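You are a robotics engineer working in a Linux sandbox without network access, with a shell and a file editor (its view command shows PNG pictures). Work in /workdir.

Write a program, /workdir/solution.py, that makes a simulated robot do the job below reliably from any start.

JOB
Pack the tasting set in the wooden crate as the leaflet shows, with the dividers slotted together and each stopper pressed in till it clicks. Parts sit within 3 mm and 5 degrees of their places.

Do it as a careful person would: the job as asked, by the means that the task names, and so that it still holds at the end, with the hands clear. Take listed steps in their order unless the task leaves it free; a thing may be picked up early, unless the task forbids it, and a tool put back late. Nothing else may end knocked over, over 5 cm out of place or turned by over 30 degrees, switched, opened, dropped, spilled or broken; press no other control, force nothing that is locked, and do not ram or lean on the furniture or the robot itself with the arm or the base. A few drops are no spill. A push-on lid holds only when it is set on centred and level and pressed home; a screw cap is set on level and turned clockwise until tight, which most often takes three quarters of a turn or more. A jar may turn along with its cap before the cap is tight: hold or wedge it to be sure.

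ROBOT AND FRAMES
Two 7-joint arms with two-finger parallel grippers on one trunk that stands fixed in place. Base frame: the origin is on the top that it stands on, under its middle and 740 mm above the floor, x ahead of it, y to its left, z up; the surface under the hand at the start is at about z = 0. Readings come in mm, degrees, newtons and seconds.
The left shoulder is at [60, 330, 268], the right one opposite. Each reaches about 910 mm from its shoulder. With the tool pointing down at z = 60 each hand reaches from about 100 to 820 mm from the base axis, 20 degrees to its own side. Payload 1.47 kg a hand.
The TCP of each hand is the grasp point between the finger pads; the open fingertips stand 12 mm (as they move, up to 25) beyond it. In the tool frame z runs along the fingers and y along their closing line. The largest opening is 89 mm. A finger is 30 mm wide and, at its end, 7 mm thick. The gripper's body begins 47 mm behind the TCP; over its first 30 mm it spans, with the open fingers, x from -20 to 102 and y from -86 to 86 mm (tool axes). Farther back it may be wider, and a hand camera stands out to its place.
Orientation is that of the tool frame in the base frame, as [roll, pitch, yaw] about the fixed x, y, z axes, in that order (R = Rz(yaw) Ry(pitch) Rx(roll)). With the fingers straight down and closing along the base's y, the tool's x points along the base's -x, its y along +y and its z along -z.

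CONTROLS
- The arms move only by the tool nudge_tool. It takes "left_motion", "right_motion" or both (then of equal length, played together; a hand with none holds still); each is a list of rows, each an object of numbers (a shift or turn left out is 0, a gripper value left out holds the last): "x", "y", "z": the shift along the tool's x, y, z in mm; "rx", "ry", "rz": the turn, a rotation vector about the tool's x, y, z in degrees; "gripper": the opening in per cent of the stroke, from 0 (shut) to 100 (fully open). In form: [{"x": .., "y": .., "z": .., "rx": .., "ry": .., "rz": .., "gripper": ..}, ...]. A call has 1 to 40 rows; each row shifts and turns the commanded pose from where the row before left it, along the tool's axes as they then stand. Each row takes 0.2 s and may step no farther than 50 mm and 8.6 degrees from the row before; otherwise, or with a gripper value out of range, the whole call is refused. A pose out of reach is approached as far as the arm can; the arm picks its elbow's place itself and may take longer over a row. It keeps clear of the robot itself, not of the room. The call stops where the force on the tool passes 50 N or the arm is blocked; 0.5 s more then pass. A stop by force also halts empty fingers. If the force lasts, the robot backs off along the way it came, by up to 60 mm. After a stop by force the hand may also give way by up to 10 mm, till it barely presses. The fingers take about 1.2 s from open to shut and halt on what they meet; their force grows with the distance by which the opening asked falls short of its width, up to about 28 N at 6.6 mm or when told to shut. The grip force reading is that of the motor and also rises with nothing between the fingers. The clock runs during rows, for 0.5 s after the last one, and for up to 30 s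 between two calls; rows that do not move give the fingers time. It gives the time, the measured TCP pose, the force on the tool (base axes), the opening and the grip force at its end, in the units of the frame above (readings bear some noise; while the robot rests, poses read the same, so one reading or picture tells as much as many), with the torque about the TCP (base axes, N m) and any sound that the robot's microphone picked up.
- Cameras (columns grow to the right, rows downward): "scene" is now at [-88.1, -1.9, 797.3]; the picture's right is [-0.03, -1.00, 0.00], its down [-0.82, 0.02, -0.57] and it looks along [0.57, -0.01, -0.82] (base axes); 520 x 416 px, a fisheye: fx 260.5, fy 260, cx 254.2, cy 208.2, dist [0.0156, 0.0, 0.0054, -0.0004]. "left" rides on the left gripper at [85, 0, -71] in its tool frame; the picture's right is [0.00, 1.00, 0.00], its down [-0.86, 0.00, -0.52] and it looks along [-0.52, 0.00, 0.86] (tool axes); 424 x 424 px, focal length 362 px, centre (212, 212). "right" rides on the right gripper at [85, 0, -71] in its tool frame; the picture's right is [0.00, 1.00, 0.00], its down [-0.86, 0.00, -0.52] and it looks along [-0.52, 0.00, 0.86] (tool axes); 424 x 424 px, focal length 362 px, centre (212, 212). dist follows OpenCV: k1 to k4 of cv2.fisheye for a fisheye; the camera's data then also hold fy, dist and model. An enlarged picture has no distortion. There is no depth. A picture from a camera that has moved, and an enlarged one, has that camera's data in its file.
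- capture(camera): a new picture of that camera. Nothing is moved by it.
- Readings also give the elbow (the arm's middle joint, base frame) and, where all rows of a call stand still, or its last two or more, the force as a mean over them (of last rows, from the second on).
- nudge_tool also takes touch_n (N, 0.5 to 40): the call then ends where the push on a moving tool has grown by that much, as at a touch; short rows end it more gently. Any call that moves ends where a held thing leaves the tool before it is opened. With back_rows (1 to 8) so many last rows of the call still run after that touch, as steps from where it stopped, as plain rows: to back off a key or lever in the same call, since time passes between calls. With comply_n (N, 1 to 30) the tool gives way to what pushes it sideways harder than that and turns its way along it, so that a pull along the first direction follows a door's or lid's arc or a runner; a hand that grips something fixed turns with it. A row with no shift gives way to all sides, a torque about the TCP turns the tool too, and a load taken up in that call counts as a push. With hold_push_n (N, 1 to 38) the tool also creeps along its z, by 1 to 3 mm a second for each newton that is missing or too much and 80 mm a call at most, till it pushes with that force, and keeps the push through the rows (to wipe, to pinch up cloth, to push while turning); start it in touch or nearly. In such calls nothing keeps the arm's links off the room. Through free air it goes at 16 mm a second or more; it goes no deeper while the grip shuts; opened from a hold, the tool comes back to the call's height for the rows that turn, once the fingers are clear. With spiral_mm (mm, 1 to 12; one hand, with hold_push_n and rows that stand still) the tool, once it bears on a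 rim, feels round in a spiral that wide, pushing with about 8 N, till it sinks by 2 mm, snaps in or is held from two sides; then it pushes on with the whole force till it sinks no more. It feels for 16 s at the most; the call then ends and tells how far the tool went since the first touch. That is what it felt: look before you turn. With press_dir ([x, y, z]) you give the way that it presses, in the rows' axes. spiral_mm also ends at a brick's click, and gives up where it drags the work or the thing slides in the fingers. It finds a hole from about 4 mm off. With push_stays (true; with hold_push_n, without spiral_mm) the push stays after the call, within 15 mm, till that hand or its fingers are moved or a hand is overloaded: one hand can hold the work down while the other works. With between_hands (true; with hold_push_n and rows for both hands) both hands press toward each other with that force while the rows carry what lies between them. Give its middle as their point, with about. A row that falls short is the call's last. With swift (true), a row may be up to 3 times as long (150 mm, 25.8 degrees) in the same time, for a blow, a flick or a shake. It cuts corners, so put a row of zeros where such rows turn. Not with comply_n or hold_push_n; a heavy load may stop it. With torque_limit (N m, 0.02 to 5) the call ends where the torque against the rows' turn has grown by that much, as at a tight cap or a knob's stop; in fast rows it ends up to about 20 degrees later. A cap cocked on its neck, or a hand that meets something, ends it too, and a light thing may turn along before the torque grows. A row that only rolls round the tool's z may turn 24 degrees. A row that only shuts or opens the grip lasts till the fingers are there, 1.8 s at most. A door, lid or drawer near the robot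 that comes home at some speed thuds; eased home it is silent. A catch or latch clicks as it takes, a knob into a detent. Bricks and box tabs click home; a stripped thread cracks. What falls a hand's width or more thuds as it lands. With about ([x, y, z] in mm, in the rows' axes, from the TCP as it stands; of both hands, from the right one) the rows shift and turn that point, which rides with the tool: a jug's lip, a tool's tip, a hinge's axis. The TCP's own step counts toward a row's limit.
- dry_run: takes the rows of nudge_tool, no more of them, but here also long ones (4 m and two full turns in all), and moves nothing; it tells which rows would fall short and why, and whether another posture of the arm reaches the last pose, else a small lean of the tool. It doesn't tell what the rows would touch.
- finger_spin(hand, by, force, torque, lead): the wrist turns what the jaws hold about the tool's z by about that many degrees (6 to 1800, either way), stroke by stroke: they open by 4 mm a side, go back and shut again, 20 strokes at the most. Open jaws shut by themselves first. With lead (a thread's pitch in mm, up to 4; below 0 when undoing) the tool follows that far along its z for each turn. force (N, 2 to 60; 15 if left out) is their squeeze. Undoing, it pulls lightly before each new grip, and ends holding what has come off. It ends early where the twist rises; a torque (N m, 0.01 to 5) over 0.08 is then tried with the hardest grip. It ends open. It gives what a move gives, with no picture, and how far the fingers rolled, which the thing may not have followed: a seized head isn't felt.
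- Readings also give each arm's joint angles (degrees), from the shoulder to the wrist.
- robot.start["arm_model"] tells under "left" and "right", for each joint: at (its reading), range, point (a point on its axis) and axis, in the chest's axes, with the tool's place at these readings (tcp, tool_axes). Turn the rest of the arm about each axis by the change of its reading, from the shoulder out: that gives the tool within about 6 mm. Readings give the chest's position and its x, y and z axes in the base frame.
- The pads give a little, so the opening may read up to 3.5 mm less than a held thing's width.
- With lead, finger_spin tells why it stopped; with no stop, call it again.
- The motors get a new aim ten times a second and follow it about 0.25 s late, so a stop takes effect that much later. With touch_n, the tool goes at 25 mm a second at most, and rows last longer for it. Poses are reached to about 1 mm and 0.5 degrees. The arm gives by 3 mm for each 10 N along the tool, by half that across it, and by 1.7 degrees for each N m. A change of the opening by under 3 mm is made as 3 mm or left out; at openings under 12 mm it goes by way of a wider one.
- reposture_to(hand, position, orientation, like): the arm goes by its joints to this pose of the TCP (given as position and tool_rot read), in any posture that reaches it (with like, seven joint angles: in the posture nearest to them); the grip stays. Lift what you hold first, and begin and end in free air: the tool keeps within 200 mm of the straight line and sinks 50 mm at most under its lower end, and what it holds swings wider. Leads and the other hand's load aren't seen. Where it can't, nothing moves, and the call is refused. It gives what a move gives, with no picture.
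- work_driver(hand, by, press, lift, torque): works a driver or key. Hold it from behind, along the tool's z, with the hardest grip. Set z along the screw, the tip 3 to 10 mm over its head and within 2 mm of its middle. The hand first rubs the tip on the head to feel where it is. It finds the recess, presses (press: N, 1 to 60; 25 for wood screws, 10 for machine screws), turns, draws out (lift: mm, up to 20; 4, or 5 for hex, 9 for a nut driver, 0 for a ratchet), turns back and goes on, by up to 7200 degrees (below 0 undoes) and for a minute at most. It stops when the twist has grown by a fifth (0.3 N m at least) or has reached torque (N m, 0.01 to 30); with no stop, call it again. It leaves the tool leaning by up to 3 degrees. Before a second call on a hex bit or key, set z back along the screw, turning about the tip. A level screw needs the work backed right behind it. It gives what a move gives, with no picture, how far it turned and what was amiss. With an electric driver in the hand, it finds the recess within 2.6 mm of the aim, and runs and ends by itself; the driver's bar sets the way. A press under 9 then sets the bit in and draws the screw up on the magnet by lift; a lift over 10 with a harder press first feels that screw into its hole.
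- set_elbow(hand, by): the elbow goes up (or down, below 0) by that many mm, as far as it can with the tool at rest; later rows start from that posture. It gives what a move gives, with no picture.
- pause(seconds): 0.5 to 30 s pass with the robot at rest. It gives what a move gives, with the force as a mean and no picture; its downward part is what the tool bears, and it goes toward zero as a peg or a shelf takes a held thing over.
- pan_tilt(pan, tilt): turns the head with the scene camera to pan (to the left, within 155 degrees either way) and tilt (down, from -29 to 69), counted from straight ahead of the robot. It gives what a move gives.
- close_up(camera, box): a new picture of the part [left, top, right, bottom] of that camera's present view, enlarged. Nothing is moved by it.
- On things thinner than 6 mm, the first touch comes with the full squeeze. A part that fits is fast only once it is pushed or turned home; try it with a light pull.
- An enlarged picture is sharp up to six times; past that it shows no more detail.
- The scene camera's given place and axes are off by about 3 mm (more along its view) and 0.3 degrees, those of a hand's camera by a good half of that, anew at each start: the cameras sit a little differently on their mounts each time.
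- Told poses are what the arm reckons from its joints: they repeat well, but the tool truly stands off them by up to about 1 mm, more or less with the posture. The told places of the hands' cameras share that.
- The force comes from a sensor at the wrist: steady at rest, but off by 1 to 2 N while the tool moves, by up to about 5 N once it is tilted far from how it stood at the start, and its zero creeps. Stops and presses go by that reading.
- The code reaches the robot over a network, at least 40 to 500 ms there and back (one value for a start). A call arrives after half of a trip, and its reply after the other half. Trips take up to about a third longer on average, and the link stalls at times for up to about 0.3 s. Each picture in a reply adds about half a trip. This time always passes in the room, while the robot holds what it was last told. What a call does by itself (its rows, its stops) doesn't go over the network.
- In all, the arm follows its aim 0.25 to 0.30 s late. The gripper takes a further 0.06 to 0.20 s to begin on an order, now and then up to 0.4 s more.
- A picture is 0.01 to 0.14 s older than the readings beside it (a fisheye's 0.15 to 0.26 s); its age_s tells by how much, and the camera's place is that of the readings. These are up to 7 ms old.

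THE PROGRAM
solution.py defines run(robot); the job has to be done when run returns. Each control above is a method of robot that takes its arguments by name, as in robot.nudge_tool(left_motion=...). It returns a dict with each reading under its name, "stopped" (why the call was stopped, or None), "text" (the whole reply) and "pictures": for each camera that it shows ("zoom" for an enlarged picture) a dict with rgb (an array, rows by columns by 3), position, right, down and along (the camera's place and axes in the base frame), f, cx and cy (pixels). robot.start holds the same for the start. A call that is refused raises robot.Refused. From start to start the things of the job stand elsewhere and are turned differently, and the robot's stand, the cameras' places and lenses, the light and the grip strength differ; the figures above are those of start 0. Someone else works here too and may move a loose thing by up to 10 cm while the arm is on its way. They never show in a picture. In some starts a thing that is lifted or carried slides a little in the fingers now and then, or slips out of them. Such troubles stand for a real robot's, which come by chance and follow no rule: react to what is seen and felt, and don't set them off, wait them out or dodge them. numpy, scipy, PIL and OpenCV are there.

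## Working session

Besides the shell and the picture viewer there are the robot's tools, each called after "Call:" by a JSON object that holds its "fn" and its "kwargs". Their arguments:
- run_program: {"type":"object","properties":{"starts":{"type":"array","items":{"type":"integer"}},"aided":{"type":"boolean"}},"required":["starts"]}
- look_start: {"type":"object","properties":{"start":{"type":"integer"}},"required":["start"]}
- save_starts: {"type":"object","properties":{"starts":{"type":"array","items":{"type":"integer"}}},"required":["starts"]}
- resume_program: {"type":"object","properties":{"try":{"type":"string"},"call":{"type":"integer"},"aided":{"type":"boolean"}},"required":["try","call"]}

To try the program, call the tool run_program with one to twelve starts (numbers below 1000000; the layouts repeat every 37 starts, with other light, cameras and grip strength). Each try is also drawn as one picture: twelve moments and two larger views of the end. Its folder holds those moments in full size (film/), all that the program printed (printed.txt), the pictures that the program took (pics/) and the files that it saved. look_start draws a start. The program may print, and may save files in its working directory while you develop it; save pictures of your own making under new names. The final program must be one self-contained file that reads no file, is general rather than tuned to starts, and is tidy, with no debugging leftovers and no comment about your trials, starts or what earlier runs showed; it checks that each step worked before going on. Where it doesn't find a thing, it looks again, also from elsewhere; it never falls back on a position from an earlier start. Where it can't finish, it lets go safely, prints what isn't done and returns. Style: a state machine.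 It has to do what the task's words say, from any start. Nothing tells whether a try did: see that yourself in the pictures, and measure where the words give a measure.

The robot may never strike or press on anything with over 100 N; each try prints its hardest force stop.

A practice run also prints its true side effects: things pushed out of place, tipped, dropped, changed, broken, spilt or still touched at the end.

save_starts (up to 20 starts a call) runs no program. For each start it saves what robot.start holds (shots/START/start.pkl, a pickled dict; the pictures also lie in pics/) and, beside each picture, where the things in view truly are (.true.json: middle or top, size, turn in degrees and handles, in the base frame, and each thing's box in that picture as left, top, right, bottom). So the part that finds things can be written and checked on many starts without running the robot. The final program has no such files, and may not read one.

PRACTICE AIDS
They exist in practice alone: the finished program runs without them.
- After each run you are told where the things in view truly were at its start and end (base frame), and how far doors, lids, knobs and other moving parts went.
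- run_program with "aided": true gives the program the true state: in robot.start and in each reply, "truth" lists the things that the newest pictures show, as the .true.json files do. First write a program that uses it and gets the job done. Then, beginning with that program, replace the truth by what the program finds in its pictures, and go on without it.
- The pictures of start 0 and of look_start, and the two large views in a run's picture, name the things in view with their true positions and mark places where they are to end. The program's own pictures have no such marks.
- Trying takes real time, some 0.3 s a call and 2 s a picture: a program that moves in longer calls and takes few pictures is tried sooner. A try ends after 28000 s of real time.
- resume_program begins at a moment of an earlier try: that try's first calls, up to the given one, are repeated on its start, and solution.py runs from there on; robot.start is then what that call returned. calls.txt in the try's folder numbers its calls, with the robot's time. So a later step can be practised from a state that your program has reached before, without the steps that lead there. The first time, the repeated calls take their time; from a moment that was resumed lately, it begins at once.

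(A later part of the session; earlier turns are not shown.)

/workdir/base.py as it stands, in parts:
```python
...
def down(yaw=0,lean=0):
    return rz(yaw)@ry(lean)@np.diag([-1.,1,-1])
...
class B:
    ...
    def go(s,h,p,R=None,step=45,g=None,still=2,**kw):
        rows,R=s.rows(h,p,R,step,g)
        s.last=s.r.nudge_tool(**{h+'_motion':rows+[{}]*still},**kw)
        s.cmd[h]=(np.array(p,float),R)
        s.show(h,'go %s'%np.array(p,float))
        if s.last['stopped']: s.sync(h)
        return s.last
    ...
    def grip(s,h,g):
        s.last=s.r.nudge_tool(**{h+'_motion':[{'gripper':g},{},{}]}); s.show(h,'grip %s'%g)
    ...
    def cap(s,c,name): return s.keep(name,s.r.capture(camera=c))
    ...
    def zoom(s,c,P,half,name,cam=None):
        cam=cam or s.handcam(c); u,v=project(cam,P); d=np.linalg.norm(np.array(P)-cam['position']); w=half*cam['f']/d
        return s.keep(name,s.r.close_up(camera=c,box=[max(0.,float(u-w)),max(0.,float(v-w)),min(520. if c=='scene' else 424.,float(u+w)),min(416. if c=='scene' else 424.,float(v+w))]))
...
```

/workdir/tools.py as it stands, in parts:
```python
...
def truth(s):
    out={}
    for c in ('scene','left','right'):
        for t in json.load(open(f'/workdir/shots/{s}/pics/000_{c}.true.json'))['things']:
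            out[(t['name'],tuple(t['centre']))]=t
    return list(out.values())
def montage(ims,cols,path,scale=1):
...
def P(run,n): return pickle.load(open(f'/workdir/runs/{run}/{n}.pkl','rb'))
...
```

```bash
cd /workdir && cat src/d_fixtures.py; cat dev.py; cat tools.py; cat base.py
```

```text
# ---------------------------------------------------------------- crate, mat, leaflet and stand

MAT_HALF, MAT_TOP = np.array([400.0, 150.0]), 9.0
CRATE_HALF, CRATE_INSIDE = np.array([122.5, 92.0]), np.array([112.5, 84.0])
CRATE_HEIGHT, CRATE_FLOOR, PITCH = 52.0, 6.0, 57.0
RIM, FLOOR = MAT_TOP + CRATE_HEIGHT, MAT_TOP + CRATE_FLOOR
STAND_HALF, STAND_HEIGHT = np.array([76.0, 15.0]), 15.0
LEAFLET_HALF_WIDTH, LEAFLET_LENGTH, LEAFLET_SLOPE = 210.0, 297.0, rad(55)
LEAFLET_UP = np.array([0, math.cos(LEAFLET_SLOPE), math.sin(LEAFLET_SLOPE)])


def rectangle(half, z, spacing, outward=1):
    a, b = half
    return np.vstack([mirrored(line((-a, b, z), (a, b, z), outward * Y, spacing), 1),
                      mirrored(line((a, -b, z), (a, b, z), outward * X, spacing), 0)])


def flat_poses(rows, z):
    """Places and turns for rows of x, y and yaw."""
    return np.column_stack([rows[:, :2], np.full(len(rows), z)]), about_z(rows[:, 2])


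def grid_search(score, xs, ys, yaws):
    rows = np.stack(np.meshgrid(xs, ys, yaws), -1).reshape(-1, 3)
    values = np.concatenate([score(part) for part in np.array_split(rows, len(rows) // 4000 + 1)])
    return rows[values.argmax()]


def reach_for(view, point, mm):
    """A blur and an edge reach, in pixels, for detail of about this size."""
    blur = min((0.8, 1.6, 3.2, 6.4), key=lambda b: abs(math.log(b * 1.5 * view.pixel_size(point) / mm)))
    return blur, 1.5 * blur


def grey_steps(views, edges, p, R, mm):
    """How much greyer than their surround these outlines are."""
    points, normals = placed(edges, p, R)
    total = 0
    for view in views:
        blur, reach = reach_for(view, p[0], mm)
        image = view.cached(("grey", blur), lambda: cv2.GaussianBlur(view.mask("grey"), (0, 0), blur))
        total = total + view.steps(image, points, normals, reach).mean(1)
    return total / len(views)


def bright_steps(views, edges, p, R, mm):
    """How clearly these edges show as those of a bright, flat top."""
    points, normals = placed(edges, p, R)
    total = 0
    for view in views:
        blur, reach = reach_for(view, p[0], mm)
        step = view.steps(view.colour(blur), points, normals, reach)
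        total = total + (0.5 * strength(step) + 0.5 * soft(step[..., 0], 0.25)).mean(1)
    return total / len(views)


def fit_flat(score, start, z, sizes, arm):
    """Fit x, y and yaw from coarse to fine; arm is the thing's half length."""
    for mm in sizes:
        start, value = maximise(lambda rows: score(*flat_poses(rows, z), mm), start, [mm, mm, mm / arm], 6, 60)
    return flat_pose(start[0], start[1], z, start[2]), value


def as_row(pose):
    return [pose.p[0], pose.p[1], pose.yaw]


MAT_EDGES = rectangle(MAT_HALF, MAT_TOP, 40)
CRATE_EDGES = np.vstack([rectangle(CRATE_HALF, CRATE_HEIGHT, 6), rectangle(CRATE_INSIDE, CRATE_HEIGHT, 6, -1)])
STAND_EDGES = rectangle(STAND_HALF, STAND_HEIGHT, 5)
LEAFLET_EDGES = np.vstack([line((-LEAFLET_HALF_WIDTH, 0, 3), (LEAFLET_HALF_WIDTH, 0, 3), -LEAFLET_UP, 20),
                           mirrored(line(LEAFLET_HALF_WIDTH * X, LEAFLET_HALF_WIDTH * X + 130 * LEAFLET_UP, X, 10), 0)])


def fit_crate(views, guess, sizes=(2.5, 0.8)):
    return fit_flat(lambda p, R, mm: bright_steps(views, CRATE_EDGES, p, R, mm), as_row(guess), MAT_TOP, sizes, 100)


def find_crate(views):
    """The crate's frame: x runs along its rows to the leaflet's right, y to the back row."""
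    row = grid_search(lambda rows: bright_steps(views, CRATE_EDGES[::5], *flat_poses(rows, MAT_TOP), 6),
                      np.arange(200, 520, 8), np.arange(-220, 300, 8), np.radians(np.arange(-160, 20, 6)))
    return fit_crate(views, flat_pose(row[0], row[1], MAT_TOP, row[2]), (4, 1.5))


def find_mat(views):
    row = grid_search(lambda rows: grey_steps(views, MAT_EDGES, *flat_poses(rows, 0), 10),
                      np.arange(200, 520, 10), np.arange(-220, 300, 10), np.radians(np.arange(-102, -77, 2)))
    return fit_mat(views, flat_pose(row[0], row[1], 0, row[2]))


def fit_mat(views, guess):
    return fit_flat(lambda p, R, mm: grey_steps(views, MAT_EDGES, p, R, mm), as_row(guess), 0, (5, 2), 300)


def find_leaflet(views, mat):
    """The frame at the middle of the leaning leaflet's lower edge, behind the mat."""
    def score(p, R, mm):
        return grey_steps(views, LEAFLET_EDGES, p, R, mm) + 0.5 * bright_steps(views, LEAFLET_EDGES, p, R, mm)
    x, y, _ = mat.out([0, MAT_HALF[1], 0])
    row = grid_search(lambda rows: score(*flat_poses(rows, 0), 6), x + np.arange(-10, 80, 6),
                      y + np.arange(-100, 100, 6), mat.yaw + np.radians(np.arange(-12, 13, 2)))
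    return fit_flat(score, row, 0, (4, 1.5), 200)


def find_stand(views, mat):
    """The wooden block with holes for the stoppers, near the mat's front edge."""
    def score(p, R, mm):
        return bright_steps(views, STAND_EDGES, p, R, mm) - 0.5 * grey_steps(views, STAND_EDGES, p, R, mm)
    x, y, _ = mat.out([0, -MAT_HALF[1], 0])
    row = grid_search(lambda rows: score(*flat_poses(rows, MAT_TOP), 4), x + np.arange(10, 46, 4),
                      y + np.arange(-120, 120, 4), mat.yaw + np.radians([-4, 0, 4]))
    return fit_flat(score, row, MAT_TOP, (3, 1), 70)


def register(views, crate, mat):
    """The correction of the scene camera's pose that makes it agree with the hand cameras."""
    eye = views[0].pose
    sigma = np.array([3, 3, 4, rad(0.3), rad(0.3), rad(0.3)])

    def score(rows, mm):
        R = eye.R @ turn(-rows[:, 3:]) @ eye.R.T
        moved = [((R @ (pose.p - eye.out(rows[:, :3]))[..., None])[..., 0] + eye.p, R @ pose.R)
                 for pose in (crate, mat)]
        return (bright_steps(views, CRATE_EDGES, *moved[0], mm) + grey_steps(views, MAT_EDGES, *moved[1], mm)
                - 0.002 * ((rows / sigma) ** 2).sum(1))
    row, _ = maximise(lambda rows: score(rows, 4), np.zeros(6), sigma, 8, 150)
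    row, _ = maximise(lambda rows: score(rows, 1.5), row, 0.4 * sigma, 10, 150)
    return Pose(row[:3], turn(row[3:]))

import sys,glob,time; sys.path.insert(0,'/workdir')
from tools import *
for _f in sorted(glob.glob('/workdir/src/*.py')): exec(compile(open(_f).read(),_f,'exec'))
np.set_printoptions(precision=1,suppress=True,linewidth=170)
def tool(d,h): return Pose(np.array(d[h+'_position']),Rotation.from_euler('xyz',d[h+'_tool_rot'],degrees=True).as_matrix())
def hide(v,st,own=None): hide_robot(v,{h:np.radians(st[h+'_joint angles']) for h in SIDE},{h:tool(st,h) for h in SIDE},{h:st[h+'_finger_gap'] for h in SIDE},own)
MOUNT=Pose(CAMERA_AT,turn(np.radians([-24.39,-24.39,87.58])))
def dataset(s):
    r='009_start%d'%s; V={}
    for h,names in (('right','ABCD'),('left','RK')):
        C={n:P(r,n) for n in names}; cast=np.median([colour_cast(c['rgb']) for c in C.values()],0)
        vs=[View(c,cast) for c in C.values()]
        for v in vs: v.pose=MOUNT
        sh,q=calibrate_mount(vs)
        for n,v in zip(names,vs):
            v.pose=tool(C[n]['state'],h)@MOUNT.shifted(sh); hide(v,C[n]['state'],h); V[n]=v
    cast=colour_cast(P(r,'SR')['rgb'])
    for n in ('SL','SR'):
        c=P(r,n); V[n]=View(c,cast); hide(V[n],c['state'])
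    return V
def draw(v,pts,col=(255,0,0),im=None,k=2):
    if im is None:
        im=cv2.resize(v.rgb,None,fx=k,fy=k,interpolation=cv2.INTER_CUBIC); fr=cv2.resize(v.free,None,fx=k,fy=k)<.5; im[fr]=im[fr]//2+np.uint8([60,0,60])
    for u in v.project(np.reshape(pts,(-1,3))):
        if abs(u).max()<1e4: cv2.circle(im,tuple((u*k).astype(int)),0 if k<2 else 1,col,-1)
    return im
import pickle, json, numpy as np, cv2
from PIL import Image
def load(s): return pickle.load(open(f'/workdir/shots/{s}/start.pkl','rb'))
def truth(s):
    out={}
    for c in ('scene','left','right'):
        for t in json.load(open(f'/workdir/shots/{s}/pics/000_{c}.true.json'))['things']:
            out[(t['name'],tuple(t['centre']))]=t
    return list(out.values())
def montage(ims,cols,path,scale=1):
    h=max(i.shape[0] for i in ims); w=max(i.shape[1] for i in ims)
    rows=(len(ims)+cols-1)//cols
    M=np.zeros((rows*h,cols*w,3),np.uint8)
    for k,i in enumerate(ims):
        if i.ndim==2: i=np.dstack([i]*3)
        M[k//cols*h:k//cols*h+i.shape[0],k%cols*w:k%cols*w+i.shape[1]]=i
    if scale!=1: M=cv2.resize(M,None,fx=scale,fy=scale,interpolation=cv2.INTER_CUBIC)
    Image.fromarray(M).save(path)
def project(cam,P):
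    P=np.asarray(P,float)
    R=np.array([cam['right'],cam['down'],cam['along']]); q=(P-np.array(cam['position']))@R.T
    x,y,z=q[...,0],q[...,1],q[...,2]
    if cam.get('model')=='fisheye':
        r=np.hypot(x,y); th=np.arctan2(r,z); k=cam['dist']
        td=th*(1+k[0]*th**2+k[1]*th**4+k[2]*th**6+k[3]*th**8); s=td/np.maximum(r,1e-9)
        return np.stack([cam['cx']+cam['f']*x*s,cam['cy']+cam['fy']*y*s],-1)
    return np.stack([cam['cx']+cam['f']*x/z,cam['cy']+cam['f']*y/z],-1)
def ortho(cam,x0,x1,y0,y1,z,res):
    xs=np.arange(x1,x0,-res); ys=np.arange(y1,y0,-res)
    X,Y=np.meshgrid(xs,ys,indexing='ij')
    uv=project(cam,np.stack([X,Y,np.full_like(X,z)],-1)).astype(np.float32)
    return cv2.remap(cam['rgb'],uv[...,0],uv[...,1],cv2.INTER_CUBIC)
def P(run,n): return pickle.load(open(f'/workdir/runs/{run}/{n}.pkl','rb'))
def ray(cam,uv):
    uv=np.asarray(uv,float)
    return np.array(cam['along'])+((uv[...,0:1]-cam['cx'])*np.array(cam['right'])+(uv[...,1:2]-cam['cy'])*np.array(cam['down']))/cam['f']
def hit(cam,uv,val,ax=2):
    d=ray(cam,uv); o=np.array(cam['position']); return o+d*((val-o[ax])/d[...,ax:ax+1])
def plane(cam,o,u,v,a0,a1,b0,b1,res,grid=5):
    "picture resampled on a plane: columns along u from a0, rows along v from b1 down; with grid ticks"
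    A,Bv=np.meshgrid(np.arange(a0,a1,res),np.arange(b1,b0,-res))
    uv=project(cam,np.array(o,float)+A[...,None]*np.array(u,float)+Bv[...,None]*np.array(v,float)).astype(np.float32)
    im=cv2.remap(cam['rgb'],uv[...,0],uv[...,1],cv2.INTER_CUBIC).copy()
    im=(255*(im/255.)**0.75).astype(np.uint8)
    if grid:
        for a in np.arange(np.ceil(a0/grid)*grid,a1,grid):
            for b in np.arange(np.ceil(b0/grid)*grid,b1,grid):
                cv2.circle(im,(int(round((a-a0)/res)),int(round((b1-b)/res))),1,(255,255,0),-1)
            if a%(2*grid)==0: cv2.putText(im,'%d'%a,(int((a-a0)/res)-8,12),0,.4,(0,255,255),1)
        for b in np.arange(np.ceil(b0/grid)*grid,b1,grid):
            if b%(2*grid)==0: cv2.putText(im,'%d'%b,(0,int((b1-b)/res)+4),0,.4,(0,255,255),1)
    return im
STARTS=[37,40,42,44,47,48,55,56,57,58,63,65]
def alltruth(s):
    out={}
    for n in ('A','B','C','D','SR','SL','K','R'):
        for t in P('009_start%d'%s,n)['truth']:
            c=np.array(t['centre'])
            if not any(u['name']==t['name'] and np.linalg.norm(c-u['centre'])<5 for u in out.values()): out[len(out)]=t
    return list(out.values())
import numpy as np, cv2, pickle, math, time
from scipy.spatial.transform import Rotation as Rot
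np.set_printoptions(precision=1,suppress=True,linewidth=170)
def rpy(a): return Rot.from_euler('xyz',a,degrees=True).as_matrix()
def rz(a): return Rot.from_euler('z',a,degrees=True).as_matrix()
def ry(a): return Rot.from_euler('y',a,degrees=True).as_matrix()
def down(yaw=0,lean=0):
    return rz(yaw)@ry(lean)@np.diag([-1.,1,-1])
def project(cam,P):
    P=np.asarray(P,float)
    R=np.array([cam['right'],cam['down'],cam['along']]); q=(P-np.array(cam['position']))@R.T
    x,y,z=q[...,0],q[...,1],q[...,2]
    if cam.get('model')=='fisheye':
        r=np.hypot(x,y); th=np.arctan2(r,z); k=cam['dist']
        td=th*(1+k[0]*th**2+k[1]*th**4+k[2]*th**6+k[3]*th**8); s=td/np.maximum(r,1e-9)
        return np.stack([cam['cx']+cam['f']*x*s,cam['cy']+cam['fy']*y*s],-1)
    return np.stack([cam['cx']+cam['f']*x/z,cam['cy']+cam['f']*y/z],-1)
class B:
    def __init__(s,robot):
        s.r=robot; s.last=robot.start; s.cmd={h:s.pose(h) for h in ('left','right')}; s.shots={}
    def pose(s,h): return np.array(s.last[h+'_position'],float), rpy(s.last[h+'_tool_rot'])
    def rows(s,h,p,R=None,step=45,g=None):
        p0,R0=s.cmd[h]; p=np.array(p,float); R=R0 if R is None else R
        rv=Rot.from_matrix(R0.T@R).as_rotvec()
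        n=max(1,math.ceil(np.linalg.norm(p-p0)/step),math.ceil(np.degrees(np.linalg.norm(rv))/8))
        out=[]
        for i in range(n):
            Ri=R0@Rot.from_rotvec(rv*i/n).as_matrix()
            d=Ri.T@(p-p0)/n; w=np.degrees(rv)/n
            r=dict(x=d[0],y=d[1],z=d[2],rx=w[0],ry=w[1],rz=w[2])
            r={k:float(v) for k,v in r.items()}
            if g is not None: r['gripper']=g
            out.append(r)
        return out,R
    def show(s,h,tag):
        L=s.last; print(tag,h,L[h+'_position'],L[h+'_tool_rot'],'F',L[h+'_wrist_force'],'gap',L[h+'_finger_gap'],L[h+'_finger_force'],'q',L[h+'_joint angles'],'|',L['stopped'],L['clock'],[l for l in L['text'].split('\n') if not l.startswith(('left_','right_','chest','clock','head','left joints','right joints'))])
    def go(s,h,p,R=None,step=45,g=None,still=2,**kw):
        rows,R=s.rows(h,p,R,step,g)
        s.last=s.r.nudge_tool(**{h+'_motion':rows+[{}]*still},**kw)
        s.cmd[h]=(np.array(p,float),R)
        s.show(h,'go %s'%np.array(p,float))
        if s.last['stopped']: s.sync(h)
        return s.last
    def sync(s,h):
        s.last=s.r.pause(seconds=0.5); s.cmd[h]=s.pose(h); s.show(h,'  sync')
    def grip(s,h,g):
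        s.last=s.r.nudge_tool(**{h+'_motion':[{'gripper':g},{},{}]}); s.show(h,'grip %s'%g)
    def rep(s,h,p,R,like=None):
        kw={} if like is None else dict(like=list(map(float,like)))
        s.last=s.r.reposture_to(hand=h,position=list(map(float,p)),orientation=list(map(float,Rot.from_matrix(R).as_euler('xyz',degrees=True))),**kw)
        s.show(h,'rep'); s.sync(h)
    def keep(s,name,r):
        cam=dict(list(r['pictures'].values())[0]); cam['truth']=r.get('truth'); cam['state']={k:v for k,v in s.last.items() if k not in('pictures','text','truth')}
        s.shots[name]=cam; pickle.dump(cam,open(name+'.pkl','wb')); return cam
    def cap(s,c,name): return s.keep(name,s.r.capture(camera=c))
    def handcam(s,h):
        p,R=s.pose(h)
        return dict(position=p+R@[85,0,-71],right=R@[0,1,0],down=R@[-.8557,0,-.5174],along=R@[-.5174,0,.8557],f=s.r.start['pictures'][h]['f'],cx=212,cy=212)
    def zoom(s,c,P,half,name,cam=None):
        cam=cam or s.handcam(c); u,v=project(cam,P); d=np.linalg.norm(np.array(P)-cam['position']); w=half*cam['f']/d
        return s.keep(name,s.r.close_up(camera=c,box=[max(0.,float(u-w)),max(0.,float(v-w)),min(520. if c=='scene' else 424.,float(u+w)),min(416. if c=='scene' else 424.,float(v+w))]))
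    def aim(s,h,P,dist,yaw,elev):
        """put the hand's camera dist from P, looking along yaw, down by elev; tool is 31 deg steeper"""
        R=down(yaw,elev-58.84); a=R@[-.5174,0,.8557]
        s.go(h,np.array(P)-a*dist-R@[85,0,-71],R)
```

```bash
cd /workdir && cat solution.py tmp/fix.py; ls runs runs/009_start37 runs/006_start0 runs/008_start3; cat shots/3/pics/000_scene.true.json | head -60
```

```text
import numpy as np, cv2, pickle, math, time
from scipy.spatial.transform import Rotation as Rot
np.set_printoptions(precision=1,suppress=True,linewidth=170)
def rpy(a): return Rot.from_euler('xyz',a,degrees=True).as_matrix()
def rz(a): return Rot.from_euler('z',a,degrees=True).as_matrix()
def ry(a): return Rot.from_euler('y',a,degrees=True).as_matrix()
def down(yaw=0,lean=0):
    return rz(yaw)@ry(lean)@np.diag([-1.,1,-1])
def project(cam,P):
    P=np.asarray(P,float)
    R=np.array([cam['right'],cam['down'],cam['along']]); q=(P-np.array(cam['position']))@R.T
    x,y,z=q[...,0],q[...,1],q[...,2]
    if cam.get('model')=='fisheye':
        r=np.hypot(x,y); th=np.arctan2(r,z); k=cam['dist']
        td=th*(1+k[0]*th**2+k[1]*th**4+k[2]*th**6+k[3]*th**8); s=td/np.maximum(r,1e-9)
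        return np.stack([cam['cx']+cam['f']*x*s,cam['cy']+cam['fy']*y*s],-1)
    return np.stack([cam['cx']+cam['f']*x/z,cam['cy']+cam['f']*y/z],-1)
class B:
    def __init__(s,robot):
        s.r=robot; s.last=robot.start; s.cmd={h:s.pose(h) for h in ('left','right')}; s.shots={}
    def pose(s,h): return np.array(s.last[h+'_position'],float), rpy(s.last[h+'_tool_rot'])
    def rows(s,h,p,R=None,step=45,g=None):
        p0,R0=s.cmd[h]; p=np.array(p,float); R=R0 if R is None else R
        rv=Rot.from_matrix(R0.T@R).as_rotvec()
        n=max(1,math.ceil(np.linalg.norm(p-p0)/step),math.ceil(np.degrees(np.linalg.norm(rv))/8))
        out=[]
        for i in range(n):
            Ri=R0@Rot.from_rotvec(rv*i/n).as_matrix()
            d=Ri.T@(p-p0)/n; w=np.degrees(rv)/n
            r=dict(x=d[0],y=d[1],z=d[2],rx=w[0],ry=w[1],rz=w[2])
            r={k:float(v) for k,v in r.items()}
            if g is not None: r['gripper']=g
            out.append(r)
        return out,R
    def show(s,h,tag):
        L=s.last; print(tag,h,L[h+'_position'],L[h+'_tool_rot'],'F',L[h+'_wrist_force'],'gap',L[h+'_finger_gap'],L[h+'_finger_force'],'q',L[h+'_joint angles'],'|',L['stopped'],L['clock'],[l for l in L['text'].split('\n') if not l.startswith(('left_','right_','chest','clock','head','left joints','right joints'))])
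    def go(s,h,p,R=None,step=45,g=None,still=2,**kw):
        rows,R=s.rows(h,p,R,step,g)
        s.last=s.r.nudge_tool(**{h+'_motion':rows+[{}]*still},**kw)
        s.cmd[h]=(np.array(p,float),R)
        s.show(h,'go %s'%np.array(p,float))
        if s.last['stopped']: s.sync(h)
        return s.last
    def sync(s,h):
        s.last=s.r.pause(seconds=0.5); s.cmd[h]=s.pose(h); s.show(h,'  sync')
    def grip(s,h,g):
        s.last=s.r.nudge_tool(**{h+'_motion':[{'gripper':g},{},{}]}); s.show(h,'grip %s'%g)
    def rep(s,h,p,R,like=None):
        kw={} if like is None else dict(like=list(map(float,like)))
        s.last=s.r.reposture_to(hand=h,position=list(map(float,p)),orientation=list(map(float,Rot.from_matrix(R).as_euler('xyz',degrees=True))),**kw)
        s.show(h,'rep'); s.sync(h)
    def keep(s,name,r):
        cam=dict(list(r['pictures'].values())[0]); cam['truth']=r.get('truth'); cam['state']={k:v for k,v in s.last.items() if k not in('pictures','text','truth')}
        s.shots[name]=cam; pickle.dump(cam,open(name+'.pkl','wb')); return cam
    def cap(s,c,name): return s.keep(name,s.r.capture(camera=c))
    def handcam(s,h):
        p,R=s.pose(h)
        return dict(position=p+R@[85,0,-71],right=R@[0,1,0],down=R@[-.8557,0,-.5174],along=R@[-.5174,0,.8557],f=s.r.start['pictures'][h]['f'],cx=212,cy=212)
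    def zoom(s,c,P,half,name,cam=None):
        cam=cam or s.handcam(c); u,v=project(cam,P); d=np.linalg.norm(np.array(P)-cam['position']); w=half*cam['f']/d
        return s.keep(name,s.r.close_up(camera=c,box=[max(0.,float(u-w)),max(0.,float(v-w)),min(520. if c=='scene' else 424.,float(u+w)),min(416. if c=='scene' else 424.,float(v+w))]))
    def aim(s,h,P,dist,yaw,elev):
        """put the hand's camera dist from P, looking along yaw, down by elev; tool is 31 deg steeper"""
        R=down(yaw,elev-58.84); a=R@[-.5174,0,.8557]
        s.go(h,np.array(P)-a*dist-R@[85,0,-71],R)
def run(robot):
    b=B(robot); b.show=lambda *a:0
    cr=[t for t in robot.start['truth'] if 'crate' in t['name']][0]; c=np.array(cr['centre']); c[2]=61
    dv=[t for t in robot.start['truth'] if 'short' in t['name']]; d=np.array(max(dv,key=lambda t:t['centre'][0])['centre'])
    def view(h,cp,yaw,elev,name):
        R=down(yaw,elev-58.84); b.go(h,np.array(cp)-R@[85,0,-71],R); b.cap(h,name)
    b.go('left',[200,560,330],down(40))
    view('right',[230,-600,430],-90+180*0,65,'skip') if 0 else 0
    b.go('right',[200,-580,350],down(-130))
    b.last=robot.pan_tilt(pan=-3,tilt=62); cam=b.cap('scene','S')
    b.zoom('scene',[300,-240,0],345,'SR',cam); b.zoom('scene',[330,230,0],330,'SL',cam)
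    view('right',[220,-600,430],-270,65,'D')
    view('right',[620,-330,430],-180,68,'A')
    view('right',[330,-130,430],-180,68,'B')
    view('right',[540,-20,430],-180,72,'C')
    b.go('right',[330,-380,350],down(-120))
    b.aim('left',d,270,90,62); b.cap('left','R')
    b.aim('left',c,300,90,65); b.cap('left','K')
    pickle.dump(robot.start['truth'],open('truth.pkl','wb'))
    print([b.last[h+'_joint angles'] for h in ('left','right')])
exec(open('/workdir/dev.py').read())
ims=[]
for s in STARTS:
    t0=time.time(); V=dataset(s); T=alltruth(s); cr=[t for t in T if 'crate' in t['name']][0]; d=max([t['centre'] for t in T if 'short' in t['name']]); c0=np.array([d[0],d[1]-260,0])
    S=[V['SL'],V['SR']]; t1=time.time()
    crate,q=find_crate(S); mat,qm=find_mat(S); t2=time.time()
    e=lambda c:np.r_[(c.p-cr['centre'])[:2],np.degrees(c.yaw)-cr['yaw']]
    K,qk=fit_crate([V['K']],crate,(5,2.5,.8)); C,qc=fit_crate([V['C']],crate,(5,2.5,.8))
    H=[V[n] for n in 'ABCD']; mat2,qm2=fit_mat(H,mat); mount=register(S,C,mat2)
    for v in S: v.pose=v.pose@mount
    leaf,ql=find_leaflet(S+[V['A'],V['C']],mat2); st,qs=find_stand(S+[V['C'],V['B']],mat2)
    print(s,'S',e(crate),'%.2f'%q,'K',e(K),'%.2f'%qk,'C',e(C),'%.2f'%qc,'mat',(mat2.p-c0)[:2],'%.1f %.2f'%(np.degrees(mat2.yaw),qm),'leaf',(leaf.p-c0)[:2],'%.0f %.2f'%(np.degrees(leaf.yaw),ql),'st',(st.p-c0)[:2],'%.2f'%qs,'t %.1f %.1f %.1f'%(t1-t0,t2-t1,time.time()-t2))
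    if s in (55,65):
      for n in ('SR','C','A'):
        ims.append(cv2.resize(draw(V[n],np.vstack([C.out(CRATE_EDGES[:,:3]),mat2.out(MAT_EDGES[:,:3]),leaf.out(LEAFLET_EDGES[:,:3]),st.out(STAND_EDGES[:,:3])])),(640,640),interpolation=cv2.INTER_AREA))
montage(ims,3,'tmp/m.png')
runs:
002_start1
004_start0
005_start28
006_start0
007_start0
008_start3
009_start37
009_start40
009_start42
009_start44
009_start47
009_start48
009_start55
009_start56
009_start57
009_start58
009_start63
009_start65

runs/006_start0:
bo.pkl
bottle.pkl
calls.txt
corner.pkl
crate.pkl
crate2.pkl
div.pkl
div_end.pkl
div_slot.pkl
film
film.png
gl.pkl
glass.pkl
gr0.pkl
gr100.pkl
gr50.pkl
groove.pkl
groove2.pkl
pics
printed.txt
sdiv_end.pkl
sdiv_slot.pkl
solution.py
st.pkl
stop.pkl

runs/008_start3:
base1.pkl
calls.txt
cloth.pkl
film
film.png
leaf.pkl
mast1.pkl
mast2.pkl
pics
printed.txt
solution.py

runs/009_start37:
A.pkl
B.pkl
C.pkl
D.pkl
K.pkl
R.pkl
S.pkl
SL.pkl
SR.pkl
calls.txt
film
film.png
pics
printed.txt
solution.py
truth.pkl
{"time_s": 0.0, "things": [{"name": "wooden crate", "centre": [365.0, 30.0, 35.0], "size": [245.0, 184.0, 52.0], "yaw": -90.0, "tilt": 0, "foot_top_z": [9.0, 61.0], "box": [262, 132, 348, 206]}, {"name": "long divider", "centre": [405.0, 298.0, 32.0], "size": [231.0, 3.0, 45.0], "yaw": -90.0, "tilt": 0, "foot_top_z": [9.0, 54.0], "box": [207, 122, 268, 148]}, {"name": "long divider", "centre": [445.0, 298.0, 32.0], "size": [231.0, 3.0, 45.0], "yaw": -90.0, "tilt": 0, "foot_top_z": [9.0, 54.0], "box": [212, 114, 272, 141]}, {"name": "short divider", "centre": [285.0, 290.0, 32.0], "size": [166.0, 3.0, 45.0], "yaw": -90.0, "tilt": 0, "foot_top_z": [9.0, 54.0], "box": [202, 150, 248, 172]}, {"name": "short divider", "centre": [325.0, 290.0, 32.0], "size": [166.0, 3.0, 45.0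], "yaw": -90.0, "tilt": 0, "foot_top_z": [9.0, 54.0], "box": [207, 141, 252, 163]}, {"name": "short divider", "centre": [365.0, 290.0, 32.0], "size": [166.0, 3.0, 45.0], "yaw": -90.0, "tilt": 0, "foot_top_z": [9.0, 54.0], "box": [212, 133, 257, 155]}, {"name": "blue bottle", "centre": [357.0, -334.0, 57.0], "size": [44.0, 44.0, 95.0], "yaw": 90.0, "tilt": 0, "foot_top_z": [9.0, 104.0], "box": [393, 196, 414, 216]}, {"name": "blue shot glass", "centre": [136.0, -164.0, 30.0], "size": [44.0, 42.0, 60.0], "yaw": -175.0, "tilt": 0, "foot_top_z": [0.0, 60.0], "box": [332, 241, 351, 258]}, {"name": "blue shot glass", "centre": [357.0, -206.0, 39.0], "size": [44.0, 42.0, 60.0], "yaw": 90.0, "tilt": 0, "foot_top_z": [9.0, 69.0], "box": [361, 183, 379, 202]}, {"name": "blue shot glass", "centre": [418.0, -340.0, 39.0], "size": [44.0, 42.0, 60.0], "yaw": -174.0, "tilt": 0, "foot_top_z": [9.0, 69.0], "box": [397, 183, 415, 200]}, {"name": "green bottle", "centre": [496.0, -338.0, 57.0], "size": [44.0, 44.0, 95.0], "yaw": 46.0, "tilt": 0, "foot_top_z": [9.0, 104.0], "box": [398, 162, 418, 184]}, {"name": "green shot glass", "centre": [164.0, -211.0, 20.0], "size": [44.0, 42.0, 60.0], "yaw": 96.0, "tilt": 86, "foot_top_z": [-8.0, 47.0], "box": [347, 237, 364, 260]}, {"name": "green shot glass", "centre": [357.0, -142.0, 39.0], "size": [44.0, 42.0, 60.0], "yaw": 90.0, "tilt": 0, "foot_top_z": [9.0, 69.0], "box": [344, 177, 362, 195]}, {"name": "green shot glass", "centre": [562.0, -257.0, 20.0], "size": [44.0, 42.0, 60.0], "yaw": -72.0, "tilt": 86, "foot_top_z": [-8.0, 47.0], "box": [382, 146, 395, 165]}, {"name": "orange bottle", "centre": [290.0, -359.0, 57.0], "size": [44.0, 44.0, 95.0], "yaw": 109.0, "tilt": 0, "foot_top_z": [9.0, 104.0], "box": [395, 217, 418, 236]}, {"name": "orange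 shot glass", "centre": [445.0, -166.0, 39.0], "size": [44.0, 42.0, 60.0], "yaw": -112.0, "tilt": 0, "foot_top_z": [9.0, 69.0], "box": [356, 158, 373, 178]}]}
```

View /workdir/start0/pics/000_scene.png

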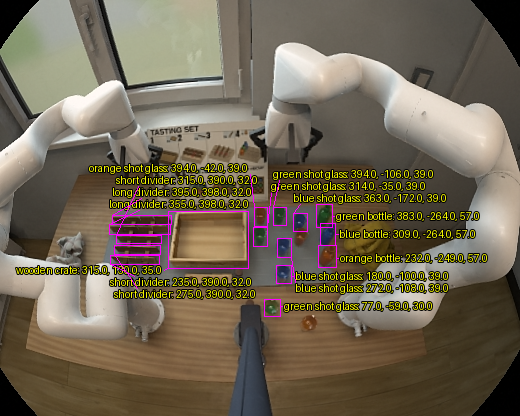

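```bash
cd /workdir && python -c "
from tools import *
for s in (40,):
    ims=[cv2.resize(P('009_start%d'%s,n)['rgb'],(600,600),interpolation=cv2.INTER_CUBIC) for n in ('SR','A','B','C','D','SL')]
    print([P('009_start%d'%s,n)['rgb'].shape for n in ('SR','A','B','C','D','SL')])
    montage(ims,3,'tmp/m.png')
"
```

```text
[(520, 520, 3), (424, 424, 3), (424, 424, 3), (424, 424, 3), (424, 424, 3), (520, 520, 3)]
```

View /workdir/tmp/m.png

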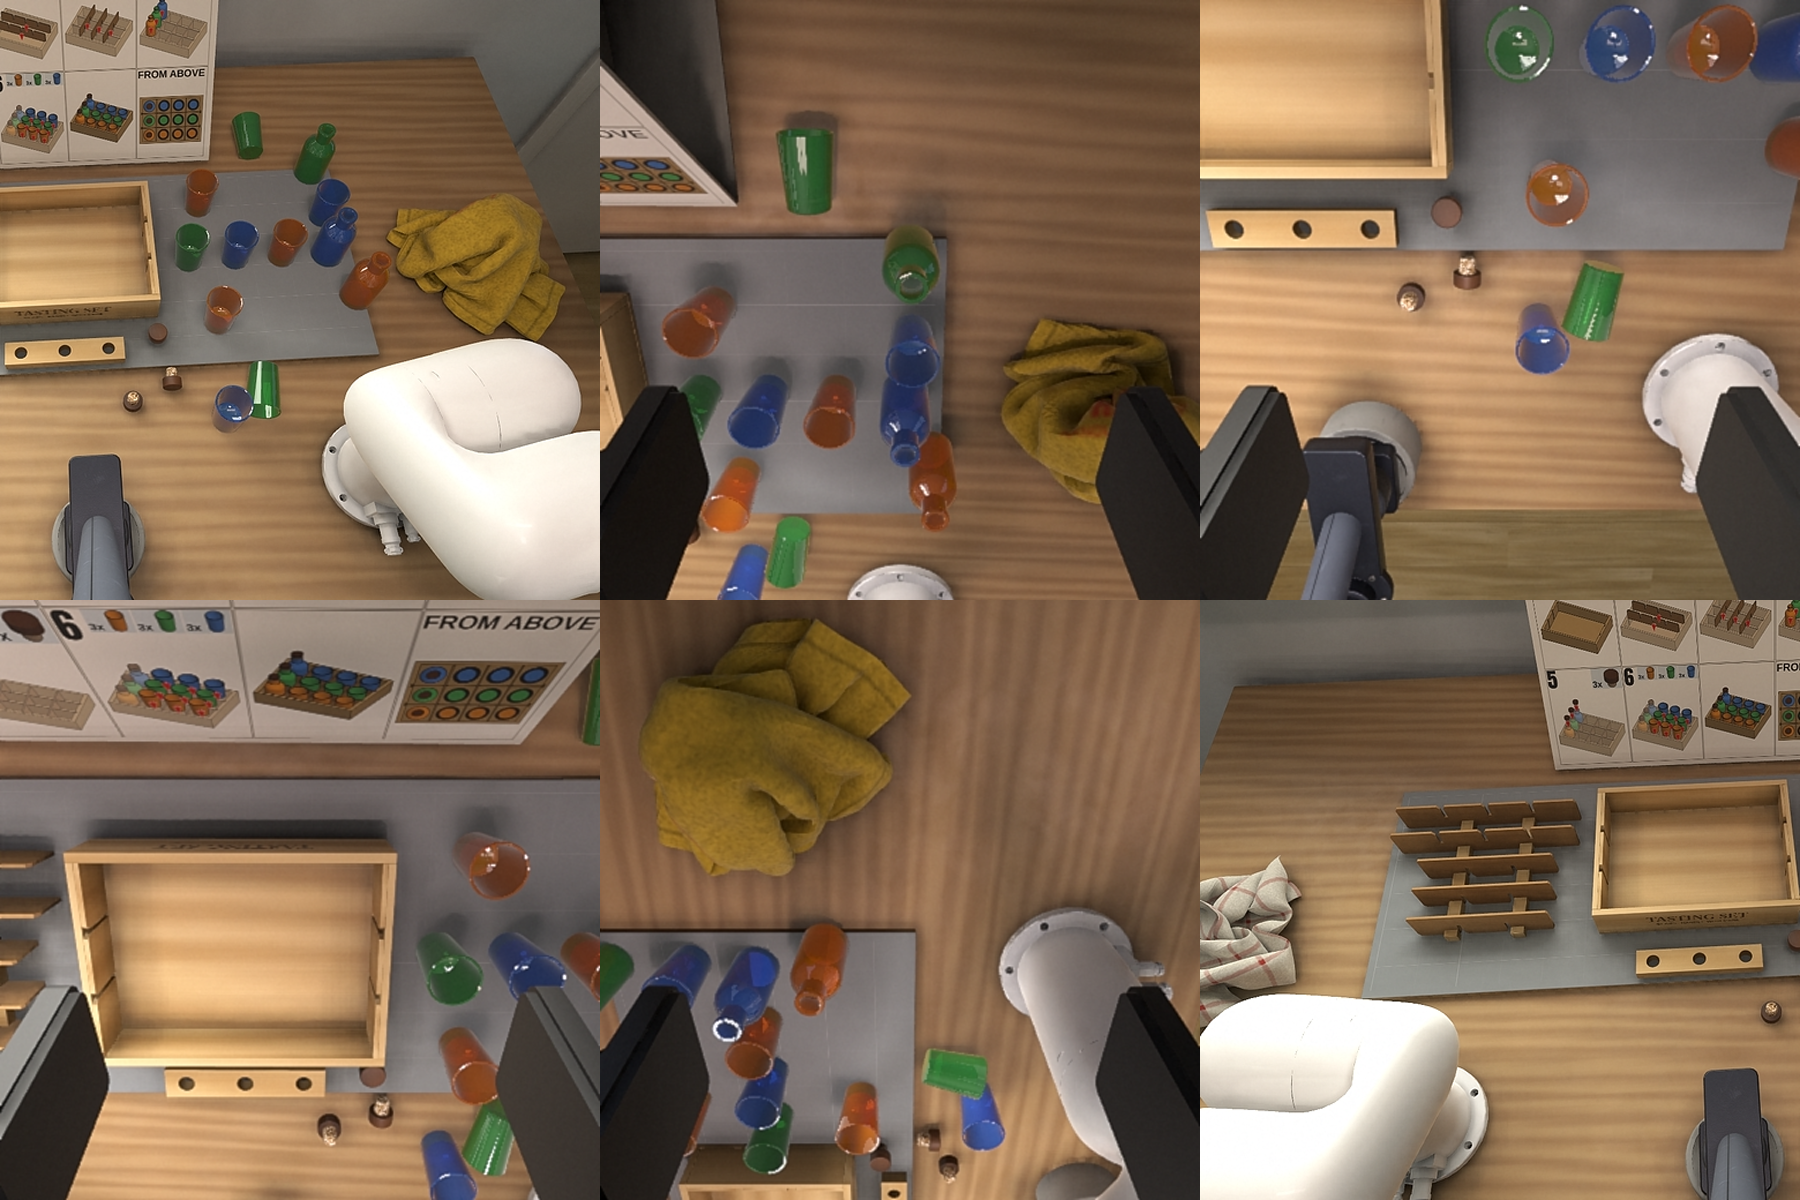

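```bash
cd /workdir && cp solution.py tmp/collect.py && python -c "
from tools import *
for t in truth(0): print(t['name'],t['centre'],t['yaw'],t['tilt'])
" && cat base.py > solution.py && cat >> solution.py <<'EOF'

def run(robot):
    b=B(robot)
    def show(h,tag):
        L=b.last; print(tag,h[0],L[h+'_position'],'F',L[h+'_wrist_force'],'T',L[h+'_wrist_torque'],'gap',L[h+'_finger_gap'],L[h+'_finger_force'],'|',L['stopped'],L['clock'],[l for l in L['text'].split('\n') if not l.startswith(('left_','right_','chest','clock','head','left joints','right joints'))])
    b.show=show
    T=robot.start['truth']
    c=np.array([t for t in T if 'crate' in t['name']][0]['centre'])
    b.go('right',[200,-580,350],down(-130))
    b.last=robot.pan_tilt(pan=5,tilt=62); cam=b.cap('scene','S')
    h='left'
    longs=sorted([t['centre'] for t in T if 'long' in t['name']],reverse=True)
    shorts=sorted([t['centre'] for t in T if 'short' in t['name']],reverse=True)
    for k,(d,dx) in enumerate(zip(longs,(28.5,-28.5))):
        R=down(90)
        b.go(h,[d[0],d[1],130],R,g=25); b.cap(h,'l%d_pre'%k)
        b.go(h,[d[0],d[1],62],R,step=20); b.grip(h,0); b.go(h,[d[0],d[1],140],R,step=20)
        b.cap(h,'l%d_held'%k)
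        b.go(h,[c[0]+dx,c[1],122],R); b.cap(h,'l%d_over'%k); b.zoom('scene',[c[0],c[1],60],150,'l%d_sc'%k,cam)
        b.go(h,[c[0]+dx,c[1],64],R,step=5,touch_n=6)
        b.grip(h,20); b.go(h,[c[0]+dx,c[1],140],R)
    for k,(d,dy) in enumerate(zip(shorts,(-57,0,57))):
        R=down(90)
        b.go(h,[d[0],d[1],130],R,g=25)
        b.go(h,[d[0],d[1],62],R,step=20); b.grip(h,0); b.go(h,[d[0],d[1],140],R,step=20)
        R=down(180)
        b.go(h,[c[0],c[1]+dy,122],R); b.cap(h,'s%d_over'%k); b.zoom('scene',[c[0],c[1],60],150,'s%d_sc'%k,cam)
        b.go(h,[c[0],c[1]+dy,64],R,step=5,touch_n=6)
        b.grip(h,20); b.go(h,[c[0],c[1]+dy,140],R)
    b.go('left',[200,560,330],down(40))
    b.zoom('scene',[c[0],c[1],60],150,'div_done',cam)
EOF
```

```text
wooden crate [315.0, 130.0, 35.0] -90.0 0
long divider [355.0, 398.0, 32.0] -90.0 0
long divider [395.0, 398.0, 32.0] -90.0 0
short divider [235.0, 390.0, 32.0] -90.0 0
short divider [275.0, 390.0, 32.0] -90.0 0
short divider [315.0, 390.0, 32.0] -90.0 0
blue bottle [309.0, -264.0, 57.0] 121.0 0
blue shot glass [180.0, -100.0, 39.0] -58.0 0
blue shot glass [272.0, -108.0, 39.0] -18.0 0
blue shot glass [363.0, -172.0, 39.0] -92.0 0
green bottle [383.0, -264.0, 57.0] -152.0 0
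green shot glass [77.0, -59.0, 30.0] 83.0 0
green shot glass [314.0, -35.0, 39.0] 107.0 0
green shot glass [394.0, -106.0, 39.0] 90.0 0
orange bottle [232.0, -249.0, 57.0] -92.0 0
orange shot glass [394.0, -42.0, 39.0] 90.0 0
```

Call:
{"fn": "run_program", "kwargs": {"starts": [0], "aided": true}}

```text
start 0: the program ran to its end; ended at 96 s after 64 calls; force stops 0; side effects: none; picture: runs/010_start0/film.png
truly, at the start (base frame, mm): wooden crate middle [315.0, 130.0, 35.0], turned -90.0 degrees; long divider middle [355.0, 398.0, 32.0], turned -90.0 degrees; long divider middle [395.0, 398.0, 32.0], turned -90.0 degrees; short divider middle [235.0, 390.0, 32.0], turned -90.0 degrees; short divider middle [275.0, 390.0, 32.0], turned -90.0 degrees; short divider middle [315.0, 390.0, 32.0], turned -90.0 degrees; blue bottle middle [309.0, -264.0, 57.0], turned 121.0 degrees; blue shot glass middle [180.0, -100.0, 39.0], turned -58.0 degrees; blue shot glass middle [272.0, -108.0, 39.0], turned -18.0 degrees; blue shot glass middle [363.0, -172.0, 39.0], turned -92.0 degrees; green bottle middle [383.0, -264.0, 57.0], turned -152.0 degrees; green shot glass middle [77.0, -59.0, 30.0], turned 83.0 degrees; green shot glass middle [314.0, -35.0, 39.0], turned 107.0 degrees; green shot glass middle [394.0, -106.0, 39.0], turned 90.0 degrees; orange bottle middle [232.0, -249.0, 57.0], turned -92.0 degrees; orange shot glass middle [394.0, -42.0, 39.0], turned 90.0 degrees
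truly, at the end (base frame, mm): wooden crate middle [364.0, 146.0, 35.0], turned -90.0 degrees; long divider middle [320.0, 89.0, 48.0], turned -110.0 degrees; long divider middle [395.0, 398.0, 32.0], turned -90.0 degrees; short divider middle [323.0, 187.0, 67.0], turned 0.0 degrees; short divider middle [344.0, 121.0, 46.0], turned 15.0 degrees; short divider middle [344.0, 113.0, 45.0], turned 14.0 degrees; blue bottle middle [309.0, -264.0, 57.0], turned 121.0 degrees; blue shot glass middle [180.0, -100.0, 39.0], turned -58.0 degrees; blue shot glass middle [272.0, -108.0, 39.0], turned -18.0 degrees; blue shot glass middle [363.0, -172.0, 39.0], turned -92.0 degrees; green bottle middle [383.0, -264.0, 57.0], turned -151.0 degrees; green shot glass middle [77.0, -59.0, 30.0], turned 83.0 degrees; green shot glass middle [314.0, -35.0, 39.0], turned 107.0 degrees; green shot glass middle [394.0, -106.0, 39.0], turned 90.0 degrees; orange bottle middle [232.0, -249.0, 57.0], turned -92.0 degrees; orange shot glass middle [394.0, -42.0, 39.0], turned 90.0 degrees
 | None 61.6 []
grip 0 l [273.7, 390.3, 61.4] F [0.6, -0.2, 0.3] T [0.02, -0.13, -0.05] gap 2.7 25.1 | None 63.5 []
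go [275. 390. 140.] l [273.7, 390.1, 139.2] F [-0.1, 0.2, 0.3] T [-0.04, -0.02, 0.0] gap 2.7 24.7 | None 65.2 []
go [315. 130. 122.] l [314.8, 129.9, 121.7] F [-0.4, 0.2, 0.4] T [-0.02, -0.06, 0.01] gap 2.7 25.0 | None 68.6 []
go [315. 130.  64.] l [314.8, 130.8, 113.3] F [0.0, -0.1, 1.4] T [-0.01, -0.01, 0.01] gap 2.7 24.9 | stopped in row 4 (left hand): the force on the tool changed by as much as was asked; the commanded pose now lies on the row's line, as far along as the tool got 70.2 ["stopped in row 4 (left hand): the force on the tool changed by as much as was asked; the commanded pose now lies on the row's line, as far along as the tool got"]
  sync l [314.8, 130.8, 113.3] F [-0.2, 0.2, 1.1] T [0.01, -0.01, -0.01] gap 2.7 24.8 | None 71.2 []
grip 20 l [314.8, 130.8, 113.2] F [-0.3, -0.1, 0.5] T [-0.01, -0.04, 0.01] gap 18.0 0.1 | None 72.6 []
go [315. 130. 140.] l [315.0, 129.2, 139.4] F [-0.4, 0.1, 0.2] T [-0.03, -0.06, 0.01] gap 18.0 0.1 | None 73.8 []
go [235. 390. 130.] l [234.4, 389.1, 129.3] F [-0.5, 0.0, 0.5] T [-0.01, -0.06, 0.0] gap 21.9 0.0 | None 77.2 []
go [235. 390.  62.] l [234.9, 388.9, 61.3] F [-0.5, 0.2, 0.4] T [-0.03, -0.07, 0.0] gap 21.9 0.1 | None 79.0 []
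grip 0 l [234.9, 388.9, 61.3] F [-0.5, 0.2, 0.5] T [-0.04, -0.07, 0.01] gap 2.7 25.1 | None 80.8 []
go [235. 390. 140.] l [233.8, 389.1, 139.2] F [-0.4, 0.2, 0.3] T [-0.03, -0.06, 0.0] gap 2.7 24.8 | None 82.6 []
go [315. 187. 122.] l [314.6, 186.1, 121.7] F [-0.2, 0.1, 0.4] T [-0.02, -0.03, 0.0] gap 2.7 25.3 | None 86.0 []
go [315. 187.  64.] l [314.8, 186.8, 112.5] F [-0.5, 0.5, 1.3] T [-0.04, 0.03, 0.01] gap 2.7 24.7 | stopped in row 4 (left hand): the force on the tool changed by as much as was asked; the commanded pose now lies on the row's line, as far along as the tool got 87.5 ["stopped in row 4 (left hand): the force on the tool changed by as much as was asked; the commanded pose now lies on the row's line, as far along as the tool got"]
  sync l [315.0, 186.7, 112.6] F [-0.4, 0.4, 0.9] T [-0.04, 0.0, 0.0] gap 2.7 24.5 | None 88.5 []
grip 20 l [315.0, 186.7, 112.5] F [-0.2, 0.3, 0.4] T [-0.05, -0.03, 0.0] gap 18.0 0.0 | None 90.2 []
go [315. 187. 140.] l [315.0, 187.3, 140.0] F [-0.2, 0.1, 0.4] T [-0.02, -0.02, 0.0] gap 18.0 0.1 | None 91.3 []
go [200. 560. 330.] l [199.1, 559.7, 331.9] F [-0.6, -0.1, 0.3] T [0.01, -0.09, 0.0] gap 18.0 0.1 | None 95.9 []
```

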